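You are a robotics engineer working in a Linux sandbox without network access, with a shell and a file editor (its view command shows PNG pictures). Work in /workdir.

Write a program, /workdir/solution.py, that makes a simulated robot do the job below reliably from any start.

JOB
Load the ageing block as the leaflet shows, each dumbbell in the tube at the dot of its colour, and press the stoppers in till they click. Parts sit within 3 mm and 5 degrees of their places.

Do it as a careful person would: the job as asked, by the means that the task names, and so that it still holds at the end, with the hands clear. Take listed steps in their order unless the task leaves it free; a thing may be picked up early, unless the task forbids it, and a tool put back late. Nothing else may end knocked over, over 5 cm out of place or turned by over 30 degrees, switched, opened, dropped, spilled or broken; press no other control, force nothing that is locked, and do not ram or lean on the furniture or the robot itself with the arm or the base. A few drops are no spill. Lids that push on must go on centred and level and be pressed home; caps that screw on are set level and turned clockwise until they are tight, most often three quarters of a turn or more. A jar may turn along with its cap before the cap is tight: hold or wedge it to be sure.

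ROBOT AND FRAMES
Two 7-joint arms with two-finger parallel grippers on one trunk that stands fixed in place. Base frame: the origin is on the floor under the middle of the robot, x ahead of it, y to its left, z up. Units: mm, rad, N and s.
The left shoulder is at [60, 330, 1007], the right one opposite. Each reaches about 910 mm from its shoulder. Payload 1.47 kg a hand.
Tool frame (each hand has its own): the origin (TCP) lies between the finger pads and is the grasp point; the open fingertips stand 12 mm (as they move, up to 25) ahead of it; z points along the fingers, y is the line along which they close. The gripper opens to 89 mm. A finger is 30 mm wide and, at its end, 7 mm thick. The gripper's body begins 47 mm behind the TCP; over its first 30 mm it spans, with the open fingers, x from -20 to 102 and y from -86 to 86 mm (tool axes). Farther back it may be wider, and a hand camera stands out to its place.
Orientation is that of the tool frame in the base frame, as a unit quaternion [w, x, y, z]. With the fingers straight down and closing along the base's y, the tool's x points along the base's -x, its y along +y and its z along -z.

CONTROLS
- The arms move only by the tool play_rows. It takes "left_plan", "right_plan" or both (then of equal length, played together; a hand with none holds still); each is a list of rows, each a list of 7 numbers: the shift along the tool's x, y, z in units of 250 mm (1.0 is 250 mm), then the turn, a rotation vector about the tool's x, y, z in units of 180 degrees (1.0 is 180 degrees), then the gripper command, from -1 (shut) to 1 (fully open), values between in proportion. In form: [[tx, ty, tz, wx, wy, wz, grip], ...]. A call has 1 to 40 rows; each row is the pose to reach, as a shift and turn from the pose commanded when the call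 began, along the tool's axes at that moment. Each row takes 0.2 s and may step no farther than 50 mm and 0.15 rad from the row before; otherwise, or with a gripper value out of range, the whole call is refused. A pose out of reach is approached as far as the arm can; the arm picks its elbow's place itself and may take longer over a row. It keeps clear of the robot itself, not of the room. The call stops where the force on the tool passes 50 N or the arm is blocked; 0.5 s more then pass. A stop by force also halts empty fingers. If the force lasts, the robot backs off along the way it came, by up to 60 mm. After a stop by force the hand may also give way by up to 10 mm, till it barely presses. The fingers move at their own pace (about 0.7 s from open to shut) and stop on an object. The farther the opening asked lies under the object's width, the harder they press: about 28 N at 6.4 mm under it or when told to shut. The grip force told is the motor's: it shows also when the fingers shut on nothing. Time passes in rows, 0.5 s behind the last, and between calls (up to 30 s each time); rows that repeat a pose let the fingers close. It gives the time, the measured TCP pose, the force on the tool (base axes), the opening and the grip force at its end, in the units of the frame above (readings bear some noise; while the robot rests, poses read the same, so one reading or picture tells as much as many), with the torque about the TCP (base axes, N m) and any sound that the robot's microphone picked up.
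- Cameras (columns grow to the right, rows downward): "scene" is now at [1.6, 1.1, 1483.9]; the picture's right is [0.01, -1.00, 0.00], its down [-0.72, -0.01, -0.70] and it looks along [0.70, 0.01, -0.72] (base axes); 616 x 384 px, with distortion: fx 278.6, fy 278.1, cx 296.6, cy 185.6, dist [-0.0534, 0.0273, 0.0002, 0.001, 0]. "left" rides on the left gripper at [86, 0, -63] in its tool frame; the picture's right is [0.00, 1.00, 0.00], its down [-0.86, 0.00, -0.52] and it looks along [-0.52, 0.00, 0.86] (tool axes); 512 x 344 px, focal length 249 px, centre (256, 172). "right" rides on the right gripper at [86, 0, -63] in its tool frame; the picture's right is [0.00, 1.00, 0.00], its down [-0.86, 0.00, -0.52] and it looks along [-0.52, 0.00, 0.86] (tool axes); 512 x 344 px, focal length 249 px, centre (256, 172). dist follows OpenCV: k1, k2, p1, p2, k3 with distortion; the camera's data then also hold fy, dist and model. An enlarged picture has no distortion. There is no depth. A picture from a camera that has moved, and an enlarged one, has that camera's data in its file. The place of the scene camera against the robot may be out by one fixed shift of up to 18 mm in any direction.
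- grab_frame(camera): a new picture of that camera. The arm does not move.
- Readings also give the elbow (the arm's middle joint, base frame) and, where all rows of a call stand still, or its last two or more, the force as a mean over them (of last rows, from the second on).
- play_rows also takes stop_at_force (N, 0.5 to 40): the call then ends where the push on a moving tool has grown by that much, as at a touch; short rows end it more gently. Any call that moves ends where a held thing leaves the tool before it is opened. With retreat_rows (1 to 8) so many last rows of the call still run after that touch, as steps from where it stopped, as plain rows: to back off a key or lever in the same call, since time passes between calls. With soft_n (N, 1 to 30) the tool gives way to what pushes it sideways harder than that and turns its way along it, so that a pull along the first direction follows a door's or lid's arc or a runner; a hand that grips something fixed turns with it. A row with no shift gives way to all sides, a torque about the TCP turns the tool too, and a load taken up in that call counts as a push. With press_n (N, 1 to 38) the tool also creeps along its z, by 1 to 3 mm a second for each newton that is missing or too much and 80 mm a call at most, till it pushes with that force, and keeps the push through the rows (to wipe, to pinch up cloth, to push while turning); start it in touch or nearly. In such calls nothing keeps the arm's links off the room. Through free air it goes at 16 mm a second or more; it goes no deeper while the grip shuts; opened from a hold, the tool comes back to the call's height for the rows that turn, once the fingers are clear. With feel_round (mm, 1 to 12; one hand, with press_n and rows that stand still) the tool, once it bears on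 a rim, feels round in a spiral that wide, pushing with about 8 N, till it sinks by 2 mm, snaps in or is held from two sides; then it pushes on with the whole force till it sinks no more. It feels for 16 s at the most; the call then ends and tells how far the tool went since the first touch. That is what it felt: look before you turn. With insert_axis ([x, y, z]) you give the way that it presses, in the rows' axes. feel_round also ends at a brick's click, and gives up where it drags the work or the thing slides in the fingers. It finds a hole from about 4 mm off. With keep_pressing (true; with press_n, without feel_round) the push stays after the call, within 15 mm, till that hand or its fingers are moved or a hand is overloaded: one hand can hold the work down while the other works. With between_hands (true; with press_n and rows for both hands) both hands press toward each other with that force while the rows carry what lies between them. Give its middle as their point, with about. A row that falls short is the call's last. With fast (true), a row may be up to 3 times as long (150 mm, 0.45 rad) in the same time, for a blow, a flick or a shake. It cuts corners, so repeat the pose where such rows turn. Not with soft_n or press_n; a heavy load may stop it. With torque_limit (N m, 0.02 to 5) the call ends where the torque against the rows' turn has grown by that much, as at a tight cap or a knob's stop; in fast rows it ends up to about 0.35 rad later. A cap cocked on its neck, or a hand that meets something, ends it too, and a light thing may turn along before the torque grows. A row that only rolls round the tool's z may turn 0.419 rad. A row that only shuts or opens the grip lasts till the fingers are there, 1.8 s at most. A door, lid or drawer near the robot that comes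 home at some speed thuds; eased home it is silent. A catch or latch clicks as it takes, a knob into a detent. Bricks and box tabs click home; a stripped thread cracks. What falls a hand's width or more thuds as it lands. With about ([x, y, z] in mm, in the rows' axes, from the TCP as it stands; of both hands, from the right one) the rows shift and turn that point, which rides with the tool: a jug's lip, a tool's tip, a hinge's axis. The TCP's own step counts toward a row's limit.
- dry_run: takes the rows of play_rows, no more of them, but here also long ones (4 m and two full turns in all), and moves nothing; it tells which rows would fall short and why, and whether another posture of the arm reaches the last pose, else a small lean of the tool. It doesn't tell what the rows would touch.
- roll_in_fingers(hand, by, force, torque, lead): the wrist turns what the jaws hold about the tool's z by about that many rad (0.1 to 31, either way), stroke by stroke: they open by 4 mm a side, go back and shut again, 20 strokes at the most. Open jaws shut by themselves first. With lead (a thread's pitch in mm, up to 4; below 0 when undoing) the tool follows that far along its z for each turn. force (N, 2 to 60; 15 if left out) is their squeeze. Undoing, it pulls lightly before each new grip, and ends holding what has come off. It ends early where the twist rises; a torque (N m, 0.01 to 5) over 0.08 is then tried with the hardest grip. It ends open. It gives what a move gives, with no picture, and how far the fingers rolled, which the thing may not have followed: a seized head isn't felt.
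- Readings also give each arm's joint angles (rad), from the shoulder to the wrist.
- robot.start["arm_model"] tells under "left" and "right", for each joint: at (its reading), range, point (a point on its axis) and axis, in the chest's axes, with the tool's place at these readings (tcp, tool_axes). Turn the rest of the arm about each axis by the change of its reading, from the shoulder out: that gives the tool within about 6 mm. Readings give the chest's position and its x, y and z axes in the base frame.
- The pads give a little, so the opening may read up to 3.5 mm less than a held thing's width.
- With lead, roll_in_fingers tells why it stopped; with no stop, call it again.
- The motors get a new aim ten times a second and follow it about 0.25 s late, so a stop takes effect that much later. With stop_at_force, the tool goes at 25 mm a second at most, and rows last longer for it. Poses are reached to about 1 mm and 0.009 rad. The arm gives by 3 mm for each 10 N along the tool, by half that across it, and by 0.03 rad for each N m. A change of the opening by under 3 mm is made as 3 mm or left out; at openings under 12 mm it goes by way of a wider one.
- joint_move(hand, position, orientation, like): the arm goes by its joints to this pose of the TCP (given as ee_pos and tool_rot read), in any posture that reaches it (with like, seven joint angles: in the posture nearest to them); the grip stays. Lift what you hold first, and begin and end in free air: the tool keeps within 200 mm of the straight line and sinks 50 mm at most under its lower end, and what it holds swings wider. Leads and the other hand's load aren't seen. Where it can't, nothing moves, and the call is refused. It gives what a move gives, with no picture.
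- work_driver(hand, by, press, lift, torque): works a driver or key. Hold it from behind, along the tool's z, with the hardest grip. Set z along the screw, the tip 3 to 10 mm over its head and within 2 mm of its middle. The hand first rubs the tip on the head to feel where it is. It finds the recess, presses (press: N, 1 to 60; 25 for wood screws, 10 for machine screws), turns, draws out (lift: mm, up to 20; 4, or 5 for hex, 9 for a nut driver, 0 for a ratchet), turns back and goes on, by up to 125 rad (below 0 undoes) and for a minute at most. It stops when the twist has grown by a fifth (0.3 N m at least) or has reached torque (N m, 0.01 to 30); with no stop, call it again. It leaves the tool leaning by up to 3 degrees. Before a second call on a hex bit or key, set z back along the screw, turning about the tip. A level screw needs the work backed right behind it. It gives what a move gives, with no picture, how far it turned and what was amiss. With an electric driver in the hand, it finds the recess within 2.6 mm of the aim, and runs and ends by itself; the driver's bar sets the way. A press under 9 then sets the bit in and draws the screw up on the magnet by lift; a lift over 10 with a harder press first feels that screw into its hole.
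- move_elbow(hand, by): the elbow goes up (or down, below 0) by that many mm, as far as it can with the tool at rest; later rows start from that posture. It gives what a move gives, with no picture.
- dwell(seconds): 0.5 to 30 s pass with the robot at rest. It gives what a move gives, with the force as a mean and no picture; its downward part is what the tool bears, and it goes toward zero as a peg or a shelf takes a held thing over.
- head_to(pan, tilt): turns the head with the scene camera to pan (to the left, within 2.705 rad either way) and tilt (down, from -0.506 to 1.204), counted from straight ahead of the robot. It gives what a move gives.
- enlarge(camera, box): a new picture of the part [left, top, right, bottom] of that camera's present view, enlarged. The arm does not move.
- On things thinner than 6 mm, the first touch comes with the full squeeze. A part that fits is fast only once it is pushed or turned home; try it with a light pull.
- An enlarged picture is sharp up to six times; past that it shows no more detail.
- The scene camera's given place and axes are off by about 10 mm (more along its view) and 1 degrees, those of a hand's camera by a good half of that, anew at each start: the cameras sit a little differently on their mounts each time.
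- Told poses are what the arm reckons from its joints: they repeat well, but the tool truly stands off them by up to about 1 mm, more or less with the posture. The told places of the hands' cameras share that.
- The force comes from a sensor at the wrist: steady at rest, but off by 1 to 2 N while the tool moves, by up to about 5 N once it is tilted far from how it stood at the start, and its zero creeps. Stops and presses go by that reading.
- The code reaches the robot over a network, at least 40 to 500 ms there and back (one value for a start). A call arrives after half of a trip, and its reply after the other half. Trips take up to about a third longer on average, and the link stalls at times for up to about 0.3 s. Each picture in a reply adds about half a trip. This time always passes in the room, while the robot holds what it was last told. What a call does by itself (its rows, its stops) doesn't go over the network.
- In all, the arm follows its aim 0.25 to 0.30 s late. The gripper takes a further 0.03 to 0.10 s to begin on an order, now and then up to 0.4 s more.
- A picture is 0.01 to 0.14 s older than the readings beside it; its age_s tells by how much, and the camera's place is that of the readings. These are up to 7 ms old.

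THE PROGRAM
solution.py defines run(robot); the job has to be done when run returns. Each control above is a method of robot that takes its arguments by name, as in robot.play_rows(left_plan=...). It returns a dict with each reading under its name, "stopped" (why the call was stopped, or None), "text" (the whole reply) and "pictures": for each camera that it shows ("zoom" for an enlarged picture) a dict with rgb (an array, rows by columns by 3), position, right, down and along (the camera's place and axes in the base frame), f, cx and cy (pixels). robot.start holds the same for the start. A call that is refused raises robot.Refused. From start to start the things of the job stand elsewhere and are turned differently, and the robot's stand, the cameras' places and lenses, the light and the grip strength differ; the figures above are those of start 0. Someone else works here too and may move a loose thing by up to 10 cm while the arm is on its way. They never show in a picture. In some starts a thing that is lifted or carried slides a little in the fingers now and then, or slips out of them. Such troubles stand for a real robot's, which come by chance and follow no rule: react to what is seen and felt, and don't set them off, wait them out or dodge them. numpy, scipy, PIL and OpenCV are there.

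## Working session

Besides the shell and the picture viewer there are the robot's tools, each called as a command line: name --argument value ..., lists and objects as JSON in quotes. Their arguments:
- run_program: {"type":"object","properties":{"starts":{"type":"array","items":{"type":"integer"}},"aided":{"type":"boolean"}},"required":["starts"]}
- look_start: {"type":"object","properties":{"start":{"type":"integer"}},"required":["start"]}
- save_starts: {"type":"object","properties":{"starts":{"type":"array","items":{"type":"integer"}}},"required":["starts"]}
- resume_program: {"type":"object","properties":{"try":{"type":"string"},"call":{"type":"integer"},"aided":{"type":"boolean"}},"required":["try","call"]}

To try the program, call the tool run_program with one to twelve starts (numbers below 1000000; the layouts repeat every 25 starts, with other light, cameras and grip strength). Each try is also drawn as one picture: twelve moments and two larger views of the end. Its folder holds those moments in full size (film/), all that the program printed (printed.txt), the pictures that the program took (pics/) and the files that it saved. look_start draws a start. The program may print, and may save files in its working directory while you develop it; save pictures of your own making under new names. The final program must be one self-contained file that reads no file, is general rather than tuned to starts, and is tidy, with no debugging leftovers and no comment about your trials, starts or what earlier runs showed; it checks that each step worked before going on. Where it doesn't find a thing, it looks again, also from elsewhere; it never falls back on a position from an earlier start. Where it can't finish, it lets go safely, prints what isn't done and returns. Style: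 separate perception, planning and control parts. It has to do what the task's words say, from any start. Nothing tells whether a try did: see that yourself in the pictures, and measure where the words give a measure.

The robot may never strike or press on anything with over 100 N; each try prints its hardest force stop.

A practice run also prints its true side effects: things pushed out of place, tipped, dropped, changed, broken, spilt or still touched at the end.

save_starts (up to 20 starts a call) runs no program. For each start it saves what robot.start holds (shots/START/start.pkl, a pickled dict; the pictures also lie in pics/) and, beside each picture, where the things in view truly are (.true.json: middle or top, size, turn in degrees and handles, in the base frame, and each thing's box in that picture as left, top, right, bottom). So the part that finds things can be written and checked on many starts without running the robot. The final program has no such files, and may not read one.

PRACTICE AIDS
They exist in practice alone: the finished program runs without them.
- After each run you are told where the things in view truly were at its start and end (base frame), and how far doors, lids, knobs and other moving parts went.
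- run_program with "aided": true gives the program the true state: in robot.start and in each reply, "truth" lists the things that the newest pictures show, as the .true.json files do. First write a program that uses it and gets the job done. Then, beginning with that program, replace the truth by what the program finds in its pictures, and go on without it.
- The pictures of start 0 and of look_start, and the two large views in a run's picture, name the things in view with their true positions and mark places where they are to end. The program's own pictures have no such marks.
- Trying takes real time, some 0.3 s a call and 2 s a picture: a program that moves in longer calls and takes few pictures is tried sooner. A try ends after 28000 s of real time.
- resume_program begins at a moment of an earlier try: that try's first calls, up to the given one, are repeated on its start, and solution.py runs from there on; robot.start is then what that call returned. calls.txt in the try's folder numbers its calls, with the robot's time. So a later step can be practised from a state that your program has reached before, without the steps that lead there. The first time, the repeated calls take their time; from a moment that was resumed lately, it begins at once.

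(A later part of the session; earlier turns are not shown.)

run_program --starts '[25,26,27,28,29,32,33,10,11]' --aided true

```text
start 25: the program ran to its end; ended at 169 s after 134 calls; force stops 0; side effects: none; picture: runs/017_start25/film.png
truly, at the start (base frame, mm): ageing block middle [656.0, 165.0, 855.0], turned -18.0 degrees; ageing tube middle [717.0, 454.0, 888.0], turned -95.0 degrees; small dumbbell middle [629.0, 354.0, 875.0], turned -95.0 degrees; vent pipe middle [657.0, -41.0, 873.0], turned -78.0 degrees; ageing tube middle [713.0, 401.0, 888.0], turned -95.0 degrees; small dumbbell middle [639.0, 461.0, 875.0], turned -95.0 degrees; vent pipe middle [667.0, -84.0, 873.0], turned -78.0 degrees; ageing tube middle [708.0, 347.0, 888.0], turned -95.0 degrees; small dumbbell middle [625.0, 300.0, 875.0], turned -95.0 degrees; vent pipe middle [676.0, -127.0, 873.0], turned -78.0 degrees; ageing tube middle [703.0, 293.0, 888.0], turned -95.0 degrees; vent pipe middle [685.0, -170.0, 873.0], turned -78.0 degrees; dial thermometer middle [695.0, -214.0, 875.0], turned -78.0 degrees; stopper middle [585.0, -66.0, 851.0], turned -78.0 degrees; stopper middle [596.0, -119.0, 851.0], turned -78.0 degrees; stopper middle [608.0, -172.0, 851.0], turned -78.0 degrees
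truly, at the end (base frame, mm): ageing block middle [656.0, 165.0, 855.0], turned -18.0 degrees; ageing tube middle [717.0, 454.0, 888.0], turned -95.0 degrees; small dumbbell middle [629.0, 354.0, 875.0], turned -95.0 degrees; vent pipe middle [657.0, -41.0, 873.0], turned -78.0 degrees; ageing tube middle [713.0, 401.0, 888.0], turned -95.0 degrees; small dumbbell middle [639.0, 461.0, 875.0], turned -95.0 degrees; vent pipe middle [667.0, -84.0, 873.0], turned -78.0 degrees; ageing tube middle [708.0, 347.0, 888.0], turned -95.0 degrees; small dumbbell middle [625.0, 300.0, 875.0], turned -95.0 degrees; vent pipe middle [676.0, -127.0, 873.0], turned -78.0 degrees; ageing tube middle [703.0, 293.0, 888.0], turned -95.0 degrees; vent pipe middle [685.0, -170.0, 873.0], turned -78.0 degrees; dial thermometer middle [695.0, -214.0, 875.0], turned -78.0 degrees; stopper middle [585.0, -66.0, 851.0], turned -78.0 degrees; stopper middle [596.0, -119.0, 851.0], turned -78.0 degrees; stopper middle [608.0, -172.0, 851.0], turned -78.0 degrees
truly, parts that move: third island drawer slides from 0 (shut) to 360 (open) mm: 0 at the start, 0 to 0 on the way, 0 at the end

start 26: the program ran to its end; ended at 174 s after 133 calls; force stops 0; side effects: none; picture: runs/017_start26/film.png
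truly, at the start (base frame, mm): ageing block middle [658.0, 159.0, 855.0], turned 161.0 degrees; ageing tube middle [651.0, 483.0, 888.0], turned -90.0 degrees; small dumbbell middle [571.0, 375.0, 875.0], turned -90.0 degrees; vent pipe middle [680.0, -67.0, 873.0], turned -70.0 degrees; ageing tube middle [650.0, 429.0, 888.0], turned -90.0 degrees; small dumbbell middle [572.0, 483.0, 875.0], turned -90.0 degrees; vent pipe middle [695.0, -108.0, 873.0], turned -70.0 degrees; ageing tube middle [650.0, 375.0, 888.0], turned -90.0 degrees; small dumbbell middle [571.0, 321.0, 875.0], turned -90.0 degrees; vent pipe middle [710.0, -149.0, 873.0], turned -70.0 degrees; ageing tube middle [650.0, 321.0, 888.0], turned -90.0 degrees; small dumbbell middle [571.0, 429.0, 875.0], turned -90.0 degrees; vent pipe middle [725.0, -191.0, 873.0], turned -70.0 degrees; dial thermometer middle [740.0, -233.0, 875.0], turned -70.0 degrees; stopper middle [612.0, -101.0, 851.0], turned -70.0 degrees; stopper middle [630.0, -152.0, 851.0], turned -70.0 degrees
truly, at the end (base frame, mm): ageing block middle [658.0, 159.0, 855.0], turned 161.0 degrees; ageing tube middle [651.0, 483.0, 888.0], turned -90.0 degrees; small dumbbell middle [571.0, 375.0, 875.0], turned -90.0 degrees; vent pipe middle [680.0, -67.0, 873.0], turned -70.0 degrees; ageing tube middle [650.0, 429.0, 888.0], turned -90.0 degrees; small dumbbell middle [572.0, 483.0, 875.0], turned -90.0 degrees; vent pipe middle [695.0, -108.0, 873.0], turned -70.0 degrees; ageing tube middle [650.0, 375.0, 888.0], turned -90.0 degrees; small dumbbell middle [571.0, 321.0, 875.0], turned -90.0 degrees; vent pipe middle [710.0, -149.0, 873.0], turned -70.0 degrees; ageing tube middle [650.0, 321.0, 888.0], turned -90.0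 degrees; small dumbbell middle [571.0, 429.0, 875.0], turned -90.0 degrees; vent pipe middle [725.0, -191.0, 873.0], turned -70.0 degrees; dial thermometer middle [740.0, -233.0, 875.0], turned -70.0 degrees; stopper middle [612.0, -101.0, 851.0], turned -70.0 degrees; stopper middle [630.0, -152.0, 851.0], turned -70.0 degrees

start 27: the program ran to its end; ended at 156 s after 130 calls; force stops 0; side effects: none; picture: runs/017_start27/film.png
truly, at the start (base frame, mm): ageing block middle [600.0, 51.0, 855.0], turned -28.0 degrees; ageing tube middle [659.0, 415.0, 888.0], turned -83.0 degrees; small dumbbell middle [593.0, 299.0, 875.0], turned -83.0 degrees; vent pipe middle [702.0, -122.0, 873.0], turned -92.0 degrees; ageing tube middle [665.0, 362.0, 888.0], turned -83.0 degrees; small dumbbell middle [581.0, 406.0, 875.0], turned -83.0 degrees; vent pipe middle [701.0, -166.0, 873.0], turned -92.0 degrees; ageing tube middle [671.0, 308.0, 888.0], turned -83.0 degrees; small dumbbell middle [599.0, 245.0, 875.0], turned -83.0 degrees; vent pipe middle [700.0, -210.0, 873.0], turned -92.0 degrees; ageing tube middle [678.0, 254.0, 888.0], turned -83.0 degrees; small dumbbell middle [587.0, 353.0, 875.0], turned -83.0 degrees; vent pipe middle [698.0, -254.0, 873.0], turned -92.0 degrees; dial thermometer middle [697.0, -299.0, 875.0], turned -92.0 degrees; stopper middle [626.0, -128.0, 851.0], turned -92.0 degrees; stopper middle [624.0, -182.0, 851.0], turned -92.0 degrees
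truly, at the end (base frame, mm): ageing block middle [600.0, 51.0, 855.0], turned -28.0 degrees; ageing tube middle [659.0, 415.0, 888.0], turned -83.0 degrees; ageing tube middle [665.0, 362.0, 888.0], turned -83.0 degrees; small dumbbell middle [581.0, 406.0, 875.0], turned -83.0 degrees; ageing tube middle [671.0, 308.0, 888.0], turned -83.0 degrees; small dumbbell middle [599.0, 245.0, 875.0], turned -83.0 degrees; vent pipe middle [700.0, -210.0, 873.0], turned -92.0 degrees; ageing tube middle [678.0, 254.0, 888.0], turned -83.0 degrees; small dumbbell middle [587.0, 353.0, 875.0], turned -83.0 degrees; vent pipe middle [698.0, -254.0, 873.0], turned -92.0 degrees; dial thermometer middle [697.0, -299.0, 875.0], turned -92.0 degrees; stopper middle [623.0, -236.0, 851.0], turned -92.0 degrees; stopper middle [621.0, -290.0, 851.0], turned -92.0 degrees; parts board middle [656.0, -210.0, 850.0], turned -92.0 degrees; parts board middle [625.0, 330.0, 845.0], turned -83.0 degrees; leaflet middle [858.0, 165.0, 963.0], turned -87.0 degrees
truly, parts that move: third island drawer slides from 0 (shut) to 360 (open) mm: 0 at the start, 0 to 0 on the way, 0 at the end

start 28: the program ran to its end; ended at 160 s after 133 calls; force stops 0; side effects: none; picture: runs/017_start28/film.png
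truly, at the start (base frame, mm): ageing block middle [661.0, 46.0, 855.0], turned 158.0 degrees; ageing tube middle [697.0, 413.0, 888.0], turned -95.0 degrees; small dumbbell middle [608.0, 312.0, 875.0], turned -95.0 degrees; vent pipe middle [736.0, -94.0, 873.0], turned -87.0 degrees; ageing tube middle [692.0, 359.0, 888.0], turned -95.0 degrees; small dumbbell middle [618.0, 420.0, 875.0], turned -95.0 degrees; vent pipe middle [738.0, -138.0, 873.0], turned -87.0 degrees; ageing tube middle [687.0, 305.0, 888.0], turned -95.0 degrees; small dumbbell middle [603.0, 259.0, 875.0], turned -95.0 degrees; vent pipe middle [740.0, -182.0, 873.0], turned -87.0 degrees; ageing tube middle [682.0, 251.0, 888.0], turned -95.0 degrees; small dumbbell middle [613.0, 366.0, 875.0], turned -95.0 degrees; vent pipe middle [743.0, -226.0, 873.0], turned -87.0 degrees; dial thermometer middle [745.0, -271.0, 875.0], turned -87.0 degrees; stopper middle [660.0, -107.0, 851.0], turned -87.0 degrees; stopper middle [663.0, -161.0, 851.0], turned -87.0 degrees
truly, at the end (base frame, mm): ageing block middle [661.0, 46.0, 855.0], turned 158.0 degrees; ageing tube middle [697.0, 413.0, 888.0], turned -95.0 degrees; small dumbbell middle [608.0, 312.0, 875.0], turned -95.0 degrees; vent pipe middle [736.0, -94.0, 873.0], turned -87.0 degrees; ageing tube middle [692.0, 359.0, 888.0], turned -95.0 degrees; small dumbbell middle [618.0, 420.0, 875.0], turned -95.0 degrees; vent pipe middle [738.0, -138.0, 873.0], turned -87.0 degrees; ageing tube middle [687.0, 305.0, 888.0], turned -95.0 degrees; small dumbbell middle [603.0, 259.0, 875.0], turned -95.0 degrees; vent pipe middle [740.0, -182.0, 873.0], turned -87.0 degrees; ageing tube middle [682.0, 251.0, 888.0], turned -95.0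 degrees; small dumbbell middle [613.0, 366.0, 875.0], turned -95.0 degrees; vent pipe middle [743.0, -226.0, 873.0], turned -87.0 degrees; dial thermometer middle [745.0, -271.0, 875.0], turned -87.0 degrees; stopper middle [660.0, -107.0, 851.0], turned -87.0 degrees; stopper middle [663.0, -161.0, 851.0], turned -87.0 degrees

start 29: the program ran to its end; ended at 174 s after 131 calls; force stops 0; side effects: none; picture: runs/017_start29/film.png
truly, at the start (base frame, mm): ageing block middle [664.0, -54.0, 855.0], turned -58.0 degrees; ageing tube middle [744.0, 328.0, 888.0], turned -108.0 degrees; small dumbbell middle [635.0, 251.0, 875.0], turned -108.0 degrees; vent pipe middle [645.0, -255.0, 873.0], turned -75.0 degrees; ageing tube middle [727.0, 277.0, 888.0], turned -108.0 degrees; small dumbbell middle [669.0, 353.0, 875.0], turned -108.0 degrees; vent pipe middle [657.0, -298.0, 873.0], turned -75.0 degrees; ageing tube middle [710.0, 226.0, 888.0], turned -108.0 degrees; small dumbbell middle [618.0, 199.0, 875.0], turned -108.0 degrees; vent pipe middle [668.0, -340.0, 873.0], turned -75.0 degrees; ageing tube middle [692.0, 175.0, 888.0], turned -108.0 degrees; small dumbbell middle [652.0, 302.0, 875.0], turned -108.0 degrees; vent pipe middle [679.0, -383.0, 873.0], turned -75.0 degrees; dial thermometer middle [690.0, -426.0, 875.0], turned -75.0 degrees; stopper middle [574.0, -283.0, 851.0], turned -75.0 degrees; stopper middle [588.0, -335.0, 851.0], turned -75.0 degrees
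truly, at the end (base frame, mm): ageing block middle [664.0, -54.0, 855.0], turned -58.0 degrees; ageing tube middle [744.0, 328.0, 888.0], turned -108.0 degrees; small dumbbell middle [635.0, 251.0, 875.0], turned -108.0 degrees; ageing tube middle [727.0, 277.0, 888.0], turned -108.0 degrees; small dumbbell middle [669.0, 353.0, 875.0], turned -108.0 degrees; ageing tube middle [710.0, 226.0, 888.0], turned -108.0 degrees; small dumbbell middle [618.0, 199.0, 875.0], turned -108.0 degrees; vent pipe middle [668.0, -340.0, 873.0], turned -75.0 degrees; ageing tube middle [692.0, 175.0, 888.0], turned -108.0 degrees; small dumbbell middle [652.0, 302.0, 875.0], turned -108.0 degrees; vent pipe middle [679.0, -383.0, 873.0], turned -75.0 degrees; dial thermometer middle [690.0, -426.0, 875.0], turned -75.0 degrees; stopper middle [602.0, -387.0, 851.0], turned -75.0 degrees; stopper middle [615.0, -440.0, 851.0], turned -75.0 degrees; parts board middle [626.0, -353.0, 850.0], turned -75.0 degrees; parts board middle [676.0, 265.0, 845.0], turned -108.0 degrees

start 32: the program ran to its end; ended at 152 s after 133 calls; force stops 0; side effects: none; picture: runs/017_start32/film.png
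truly, at the start (base frame, mm): ageing block middle [627.0, 96.0, 855.0], turned -105.0 degrees; ageing tube middle [721.0, 502.0, 888.0], turned -78.0 degrees; small dumbbell middle [665.0, 380.0, 875.0], turned -78.0 degrees; vent pipe middle [667.0, -123.0, 873.0], turned -97.0 degrees; ageing tube middle [732.0, 449.0, 888.0], turned -78.0 degrees; small dumbbell middle [643.0, 486.0, 875.0], turned -78.0 degrees; vent pipe middle [662.0, -166.0, 873.0], turned -97.0 degrees; ageing tube middle [742.0, 396.0, 888.0], turned -78.0 degrees; small dumbbell middle [676.0, 327.0, 875.0], turned -78.0 degrees; vent pipe middle [657.0, -210.0, 873.0], turned -97.0 degrees; ageing tube middle [753.0, 343.0, 888.0], turned -78.0 degrees; small dumbbell middle [654.0, 433.0, 875.0], turned -78.0 degrees; vent pipe middle [652.0, -254.0, 873.0], turned -97.0 degrees; dial thermometer middle [647.0, -298.0, 875.0], turned -97.0 degrees; stopper middle [590.0, -123.0, 851.0], turned -97.0 degrees; stopper middle [584.0, -176.0, 851.0], turned -97.0 degrees
truly, at the end (base frame, mm): ageing block middle [627.0, 96.0, 855.0], turned -105.0 degrees; ageing tube middle [721.0, 502.0, 888.0], turned -78.0 degrees; small dumbbell middle [665.0, 380.0, 875.0], turned -78.0 degrees; vent pipe middle [667.0, -123.0, 873.0], turned -97.0 degrees; ageing tube middle [732.0, 449.0, 888.0], turned -78.0 degrees; small dumbbell middle [643.0, 486.0, 875.0], turned -78.0 degrees; vent pipe middle [662.0, -166.0, 873.0], turned -97.0 degrees; ageing tube middle [742.0, 396.0, 888.0], turned -78.0 degrees; small dumbbell middle [676.0, 327.0, 875.0], turned -78.0 degrees; vent pipe middle [657.0, -210.0, 873.0], turned -97.0 degrees; ageing tube middle [753.0, 343.0, 888.0], turned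 -78.0 degrees; small dumbbell middle [654.0, 433.0, 875.0], turned -78.0 degrees; vent pipe middle [652.0, -254.0, 873.0], turned -97.0 degrees; dial thermometer middle [647.0, -298.0, 875.0], turned -97.0 degrees; stopper middle [590.0, -123.0, 851.0], turned -97.0 degrees; stopper middle [584.0, -176.0, 851.0], turned -97.0 degrees

start 33: the program ran to its end; ended at 171 s after 133 calls; force stops 0; side effects: none; picture: runs/017_start33/film.png
truly, at the start (base frame, mm): ageing block middle [668.0, 140.0, 855.0], turned 126.0 degrees; ageing tube middle [665.0, 537.0, 888.0], turned -78.0 degrees; small dumbbell middle [611.0, 414.0, 875.0], turned -78.0 degrees; vent pipe middle [727.0, -63.0, 873.0], turned -111.0 degrees; ageing tube middle [677.0, 484.0, 888.0], turned -78.0 degrees; small dumbbell middle [588.0, 520.0, 875.0], turned -78.0 degrees; vent pipe middle [711.0, -105.0, 873.0], turned -111.0 degrees; ageing tube middle [688.0, 431.0, 888.0], turned -78.0 degrees; vent pipe middle [695.0, -146.0, 873.0], turned -111.0 degrees; ageing tube middle [700.0, 379.0, 888.0], turned -78.0 degrees; small dumbbell middle [600.0, 467.0, 875.0], turned -78.0 degrees; vent pipe middle [679.0, -187.0, 873.0], turned -111.0 degrees; dial thermometer middle [663.0, -229.0, 875.0], turned -111.0 degrees; stopper middle [653.0, -44.0, 851.0], turned -111.0 degrees; stopper middle [633.0, -95.0, 851.0], turned -111.0 degrees; stopper middle [614.0, -145.0, 851.0], turned -111.0 degrees
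truly, at the end (base frame, mm): ageing block middle [668.0, 140.0, 855.0], turned 126.0 degrees; ageing tube middle [665.0, 537.0, 888.0], turned -78.0 degrees; small dumbbell middle [611.0, 414.0, 875.0], turned -78.0 degrees; vent pipe middle [727.0, -63.0, 873.0], turned -111.0 degrees; ageing tube middle [677.0, 484.0, 888.0], turned -78.0 degrees; small dumbbell middle [588.0, 520.0, 875.0], turned -78.0 degrees; vent pipe middle [711.0, -105.0, 873.0], turned -111.0 degrees; ageing tube middle [688.0, 431.0, 888.0], turned -78.0 degrees; small dumbbell middle [623.0, 362.0, 875.0], turned -78.0 degrees; vent pipe middle [695.0, -146.0, 873.0], turned -111.0 degrees; ageing tube middle [700.0, 379.0, 888.0], turned -78.0 degrees; small dumbbell middle [600.0, 467.0, 875.0], turned -78.0 degrees; vent pipe middle [679.0, -187.0, 873.0], turned -111.0 degrees; dial thermometer middle [663.0, -229.0, 875.0], turned -111.0 degrees; stopper middle [653.0, -44.0, 851.0], turned -111.0 degrees; stopper middle [633.0, -95.0, 851.0], turned -111.0 degrees

start 10: the program ran to its end; ended at 145 s after 128 calls; force stops 0; side effects: none; picture: runs/017_start10/film.png
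truly, at the start (base frame, mm): ageing block middle [653.0, -4.0, 855.0], turned -81.0 degrees; ageing tube middle [644.0, 378.0, 888.0], turned -86.0 degrees; small dumbbell middle [573.0, 264.0, 875.0], turned -86.0 degrees; vent pipe middle [745.0, -196.0, 873.0], turned -101.0 degrees; ageing tube middle [648.0, 324.0, 888.0], turned -86.0 degrees; small dumbbell middle [565.0, 372.0, 875.0], turned -86.0 degrees; vent pipe middle [736.0, -239.0, 873.0], turned -101.0 degrees; ageing tube middle [652.0, 270.0, 888.0], turned -86.0 degrees; small dumbbell middle [577.0, 211.0, 875.0], turned -86.0 degrees; vent pipe middle [727.0, -282.0, 873.0], turned -101.0 degrees; ageing tube middle [656.0, 216.0, 888.0], turned -86.0 degrees; small dumbbell middle [569.0, 318.0, 875.0], turned -86.0 degrees; vent pipe middle [719.0, -326.0, 873.0], turned -101.0 degrees; dial thermometer middle [710.0, -370.0, 875.0], turned -101.0 degrees; stopper middle [668.0, -190.0, 851.0], turned -101.0 degrees; stopper middle [658.0, -243.0, 851.0], turned -101.0 degrees
truly, at the end (base frame, mm): ageing block middle [653.0, -4.0, 855.0], turned -81.0 degrees; ageing tube middle [644.0, 378.0, 888.0], turned -86.0 degrees; small dumbbell middle [573.0, 264.0, 875.0], turned -86.0 degrees; vent pipe middle [745.0, -196.0, 873.0], turned -101.0 degrees; ageing tube middle [648.0, 324.0, 888.0], turned -86.0 degrees; small dumbbell middle [565.0, 372.0, 875.0], turned -86.0 degrees; ageing tube middle [652.0, 270.0, 888.0], turned -86.0 degrees; small dumbbell middle [577.0, 211.0, 875.0], turned -86.0 degrees; vent pipe middle [727.0, -282.0, 873.0], turned -101.0 degrees; ageing tube middle [656.0, 216.0, 888.0], turned -86.0 degrees; small dumbbell middle [569.0, 318.0, 875.0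], turned -86.0 degrees; vent pipe middle [719.0, -326.0, 873.0], turned -101.0 degrees; dial thermometer middle [710.0, -370.0, 875.0], turned -101.0 degrees; stopper middle [636.0, -349.0, 851.0], turned -101.0 degrees; parts board middle [684.0, -276.0, 850.0], turned -101.0 degrees; parts board middle [606.0, 294.0, 845.0], turned -86.0 degrees

start 11: the program ran to its end; ended at 171 s after 133 calls; force stops 0; side effects: none; picture: runs/017_start11/film.png
truly, at the start (base frame, mm): ageing block middle [666.0, 151.0, 855.0], turned -161.0 degrees; ageing tube middle [739.0, 478.0, 888.0], turned -90.0 degrees; small dumbbell middle [661.0, 369.0, 875.0], turned -90.0 degrees; vent pipe middle [732.0, -134.0, 873.0], turned -97.0 degrees; ageing tube middle [739.0, 424.0, 888.0], turned -90.0 degrees; small dumbbell middle [660.0, 477.0, 875.0], turned -90.0 degrees; vent pipe middle [727.0, -178.0, 873.0], turned -97.0 degrees; ageing tube middle [740.0, 370.0, 888.0], turned -90.0 degrees; small dumbbell middle [661.0, 315.0, 875.0], turned -90.0 degrees; vent pipe middle [721.0, -222.0, 873.0], turned -97.0 degrees; ageing tube middle [740.0, 316.0, 888.0], turned -90.0 degrees; small dumbbell middle [660.0, 423.0, 875.0], turned -90.0 degrees; vent pipe middle [715.0, -265.0, 873.0], turned -97.0 degrees; dial thermometer middle [709.0, -310.0, 875.0], turned -97.0 degrees; stopper middle [656.0, -133.0, 851.0], turned -97.0 degrees; stopper middle [649.0, -187.0, 851.0], turned -97.0 degrees
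truly, at the end (base frame, mm): ageing block middle [666.0, 151.0, 855.0], turned -161.0 degrees; ageing tube middle [739.0, 478.0, 888.0], turned -90.0 degrees; small dumbbell middle [661.0, 369.0, 875.0], turned -90.0 degrees; vent pipe middle [732.0, -134.0, 873.0], turned -97.0 degrees; ageing tube middle [739.0, 424.0, 888.0], turned -90.0 degrees; small dumbbell middle [660.0, 477.0, 875.0], turned -90.0 degrees; vent pipe middle [727.0, -178.0, 873.0], turned -97.0 degrees; ageing tube middle [740.0, 370.0, 888.0], turned -90.0 degrees; small dumbbell middle [661.0, 315.0, 875.0], turned -90.0 degrees; vent pipe middle [721.0, -222.0, 873.0], turned -97.0 degrees; ageing tube middle [740.0, 316.0, 888.0], turned -90.0 degrees; small dumbbell middle [660.0, 423.0, 875.0], turned -90.0 degrees; vent pipe middle [715.0, -265.0, 873.0], turned -97.0 degrees; dial thermometer middle [709.0, -310.0, 875.0], turned -97.0 degrees; stopper middle [656.0, -133.0, 851.0], turned -97.0 degrees; stopper middle [649.0, -187.0, 851.0], turned -97.0 degrees
```

```bash
cd /workdir && ls . src dev runs && cat src/a_head.py src/c_plan.py
```

```text
.:
dev
pics
runs
shots
solution.py
src
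start0
tools_sheet.py

dev:
base0.py
base1.py
cal.pkl
collect.py
dbg.py
drop.py
fing.py
layouts.pkl
p0.py
snaps.py
t_cal.py
t_geo.py
t_plan.py
tjob.py

runs:
002_start0
003_start0
004_start0
005_start0
006_start0
007_start1
007_start10
007_start11
007_start2
007_start3
007_start4
007_start5
007_start6
007_start7
007_start8
007_start9
008_start3
009_start2
010_start2
011_start11
012_start9
013_start5
013_start9
014_start0
014_start1
014_start3
014_start4
014_start5
014_start6
014_start7
014_start8
015_start9
016_start9
017_start10
017_start11
017_start25
017_start26
017_start27
017_start28
017_start29
017_start32
017_start33

src:
a_head.py
c_plan.py
d_ctrl.py
import itertools
from dataclasses import dataclass, field

import cv2
import numpy as np
from scipy import ndimage
from scipy.optimize import least_squares, linear_sum_assignment
from scipy.spatial.transform import Rotation

UP = np.array([0.0, 0.0, 1.0])
SIDES = ("left", "right")


def turn(vector):
    return Rotation.from_rotvec(vector).as_matrix()


def turn_vector(matrix):
    return Rotation.from_matrix(matrix).as_rotvec()


def level(angle):
    """Horizontal unit vector(s) at an angle from the base's x axis."""
    return np.stack([np.cos(angle), np.sin(angle), np.zeros_like(angle)], axis=-1)


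def wrapped(angle, period=2 * np.pi):
    return (angle + period / 2) % period - period / 2


def flat_distance(a, b):
    return np.linalg.norm((np.asarray(a) - b)[..., :2], axis=-1)


@dataclass(frozen=True)
class Pose:
    position: np.ndarray
    axes: np.ndarray

    def shifted(self, shift):
        return Pose(self.position + shift, self.axes)

    def at_height(self, height):
        return self.shifted((height - self.position[2]) * UP)

    def towards(self, other, share):
        swing = turn_vector(self.axes.T @ other.axes)
        return Pose(self.position + share * (other.position - self.position), self.axes @ turn(share * swing))


@dataclass(frozen=True)
class Kind:
    """Sizes of one kind of part; heights are those of its top over the bench."""
    name: str
    width: float
    length: float
    stock_height: float
    placed_height: float
    grip_depths: tuple


TUBE = Kind("tube", 30, 100, 108, 108, (30, 22, 16))
DUMBBELL = Kind("dumbbell", 12.3, 75, 83, 86.5, (8,))
STOPPER = Kind("stopper", 34, 26, 34, 122.5, (11, 9))
VENT = Kind("vent pipe", 7, 65, 76, 159.5, (17,))
THERMOMETER = Kind("thermometer", 36, 73, 82, 82, (10, 8))

BLOCK_SIZE = np.array([250.0, 80.0, 50.0])
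HOLES = np.array([[x, 8.0, 0.0] for x in (-98, -48, 2, 52)])
DOTS = HOLES - [0, 34, 0]
SMALL_HOLE = np.array([103.3, 8.0, 0.0])

FULL_OPENING = 88.8
MOUNT = Pose(np.array([86.0, 0.0, -63.5]), np.array([[0, -0.8563, -0.5165], [1, 0, 0], [0, -0.5165, 0.8563]]))


# ------------------------------------------------------------------ planning

SHOULDERS = {"left": np.array([60.0, 330.0, 1007.0]), "right": np.array([60.0, -330.0, 1007.0])}
ARM_SPAN, WRIST_LENGTH, WRIST_OFFSET = 648.8, 247.0, 76.0
PAD_HALF_WIDTH = 15.0
TILTS = np.radians([12, 22, 31, 40, 48, 55, 62, 68, 74])
HEADINGS = np.radians(np.arange(-130, 131, 5.0))


def tool_axes(heading, tilt):
    """Fingers lean from straight down towards the heading and close along a level line."""
    along = np.sin(tilt) * level(heading) - np.cos(tilt) * UP
    top = np.cos(tilt) * level(heading) + np.sin(tilt) * UP
    return np.column_stack([top, np.cross(along, top), along])


def finger_length(opening):
    """How far the fingertips stand ahead of the TCP."""
    return 55 * np.sqrt(1 - (opening / 110 - 0.149) ** 2) - 30


def grip_offset(width, depth, tilt):
    """The TCP against an upright part's top, (ahead, up), with the pads' low corner `depth` under that top."""
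    tip = finger_length(width)
    corner_ahead = tip * np.sin(tilt) - PAD_HALF_WIDTH * np.cos(tilt)
    corner_below = tip * np.cos(tilt) + PAD_HALF_WIDTH * np.sin(tilt)
    return -max(corner_ahead, -5.0), corner_below - depth


def hand_outline(opening, tilt):
    """Rows (ahead, up, inner, outer) from the TCP that trace the hand, grown by the room it needs."""
    gap, tip = opening / 2, finger_length(opening)
    boxes = [(-15, 15, tip - 9, tip, gap, gap + 7), (-15, 15, tip - 40, tip - 9, gap, gap + 14),
             (-17, 17, tip - 52, tip - 40, gap - 4, gap + 26), (-17, 17, tip - 64, tip - 52, gap - 8, gap + 40),
             (-17, 17, tip - 90, tip - 64, 0, gap + 53), (-23, 106, -77, -44, 0, 57), (-44, 106, -115, -74, 0, 60),
             (-52, 52, -200, -115, 0, 60), (-75, 75, -300, -200, 0, 75)]
    rows = []
    for x0, x1, z0, z1, inner, outer in boxes:
        share = np.linspace(0, 1, 13)
        x = np.r_[np.full(13, x0), x0 + share * (x1 - x0), np.full(13, x1)]
        z = np.r_[z0 + share * (z1 - z0), np.full(13, z1), z0 + share * (z1 - z0)]
        rows.append(np.column_stack([x * np.cos(tilt) + z * np.sin(tilt), x * np.sin(tilt) - z * np.cos(tilt),
                                     np.full(39, inner), np.full(39, outer)]))
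    return np.vstack(rows)


def reach_margin(side, positions, headings, tilt):
    """How much farther the arm could stretch with the TCP at these places."""
    along = np.sin(tilt) * level(headings) - np.cos(tilt) * UP
    wrist = positions - WRIST_LENGTH * along - SHOULDERS[side]
    axial = (wrist * along).sum(-1)
    radial = np.sqrt(np.maximum((wrist ** 2).sum(-1) - axial ** 2, 0))
    return ARM_SPAN - np.hypot(radial - WRIST_OFFSET, axial)


@dataclass
class Obstacles:
    """Upright columns (x, y, top, radius) on the bench, and the leaflet that leans back behind the block."""
    columns: np.ndarray
    bench: float
    leaflet: np.ndarray

    def clearance(self, positions, headings, tilt, opening):
        ahead, up, inner, outer = hand_outline(opening, tilt).T
        forward, sideways = level(headings), level(headings + np.pi / 2)
        height = positions[:, 2:] + up
        room = height.min(1) - self.bench - 14
        for column in self.columns:
            offset = column[:3] - positions
            along = (offset * forward).sum(1)[:, None] - ahead
            across = abs((offset * sideways).sum(1))[:, None]
            beside = np.hypot(along, np.maximum(np.maximum(inner - across, across - outer), 0)) - column[3]
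            room = np.minimum(room, np.maximum(beside, height - column[2]).min(1))
        x = positions[:, :1] + forward[:, :1] * ahead + abs(sideways[:, :1]) * outer
        y = positions[:, 1:2] + forward[:, 1:2] * ahead
        before = self.leaflet[0] + 0.6 * (height - self.bench) - x
        return np.minimum(room, np.maximum(before, abs(y - self.leaflet[1]) - outer - 270).min(1))


@dataclass(frozen=True)
class Stop:
    """A place where the hand has to hold a part's top, and what limits the hand there."""
    top: np.ndarray
    rise: float
    opening: float
    obstacles: Obstacles
    headings: np.ndarray = field(default_factory=lambda: HEADINGS)


@dataclass(frozen=True)
class Grasp:
    side: str
    tilt: float
    offset: tuple
    headings: tuple
    cost: float

    def pose(self, top, heading):
        return Pose(top + self.offset[0] * level(heading) + self.offset[1] * UP, tool_axes(heading, self.tilt))


def heading_costs(side, stop, tilt, offset):
    """A cost for each heading at a stop: 100 and more where the hand can't go."""
    positions = stop.top + offset[0] * level(stop.headings) + offset[1] * UP
    reach = np.minimum(reach_margin(side, positions, stop.headings, tilt),
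                       reach_margin(side, positions + stop.rise * UP, stop.headings, tilt) + 8)
    room = np.full(len(positions), -9.0)
    near = reach > -30
    if near.any():
        room[near] = stop.obstacles.clearance(positions[near], stop.headings[near], tilt, stop.opening)
    outward = stop.top - SHOULDERS[side]
    askew = abs(wrapped(stop.headings - np.arctan2(outward[1], outward[0])))
    cost = np.maximum(45 - reach, 0) ** 2 / 100 + np.maximum(5 - room, 0) ** 2 + askew ** 2
    return cost + 100 * ((reach < 10) | (room < 1) | (askew > np.radians(115)))


def plan_grasps(width, depths, stops, sides=SIDES):
    """Ways to hold a part so that the hand reaches all stops and clears what stands there, best first."""
    grasps = []
    for side, tilt, (rank, depth) in itertools.product(sides, TILTS, enumerate(depths)):
        offset = grip_offset(width, depth, tilt)
        costs = [heading_costs(side, stop, tilt, offset) for stop in stops]
        headings = tuple(stop.headings[cost.argmin()] for stop, cost in zip(stops, costs))
        total = sum(cost.min() for cost in costs) + 2 * rank + 8 * (tilt - np.radians(35)) ** 2
        grasps.append(Grasp(side, tilt, offset, headings, total))
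    return sorted(grasps, key=lambda grasp: grasp.cost)


def plan_view(side, target, distance, obstacles, swing=0.0, tilt=np.radians(31)):
    """A pose that aims the hand's camera at the target, as near to the wished swing and tilt as the arm can."""
    outward = target - SHOULDERS[side]
    wished = np.arctan2(outward[1], outward[0]) + swing
    best = (np.inf, None)
    for lean in TILTS:
        axes = np.array([tool_axes(heading, lean) for heading in HEADINGS])
        positions = target - axes @ (MOUNT.position + distance * MOUNT.axes[:, 2])
        cost = (wrapped(HEADINGS - wished) ** 2 + 3 * (lean - tilt) ** 2
                + np.maximum(35 - reach_margin(side, positions, HEADINGS, lean), 0) / 10
                + np.maximum(15 - obstacles.clearance(positions, HEADINGS, lean, FULL_OPENING), 0))
        if cost.min() < best[0]:
            best = cost.min(), Pose(positions[cost.argmin()], axes[cost.argmin()])
    return best[1]
```

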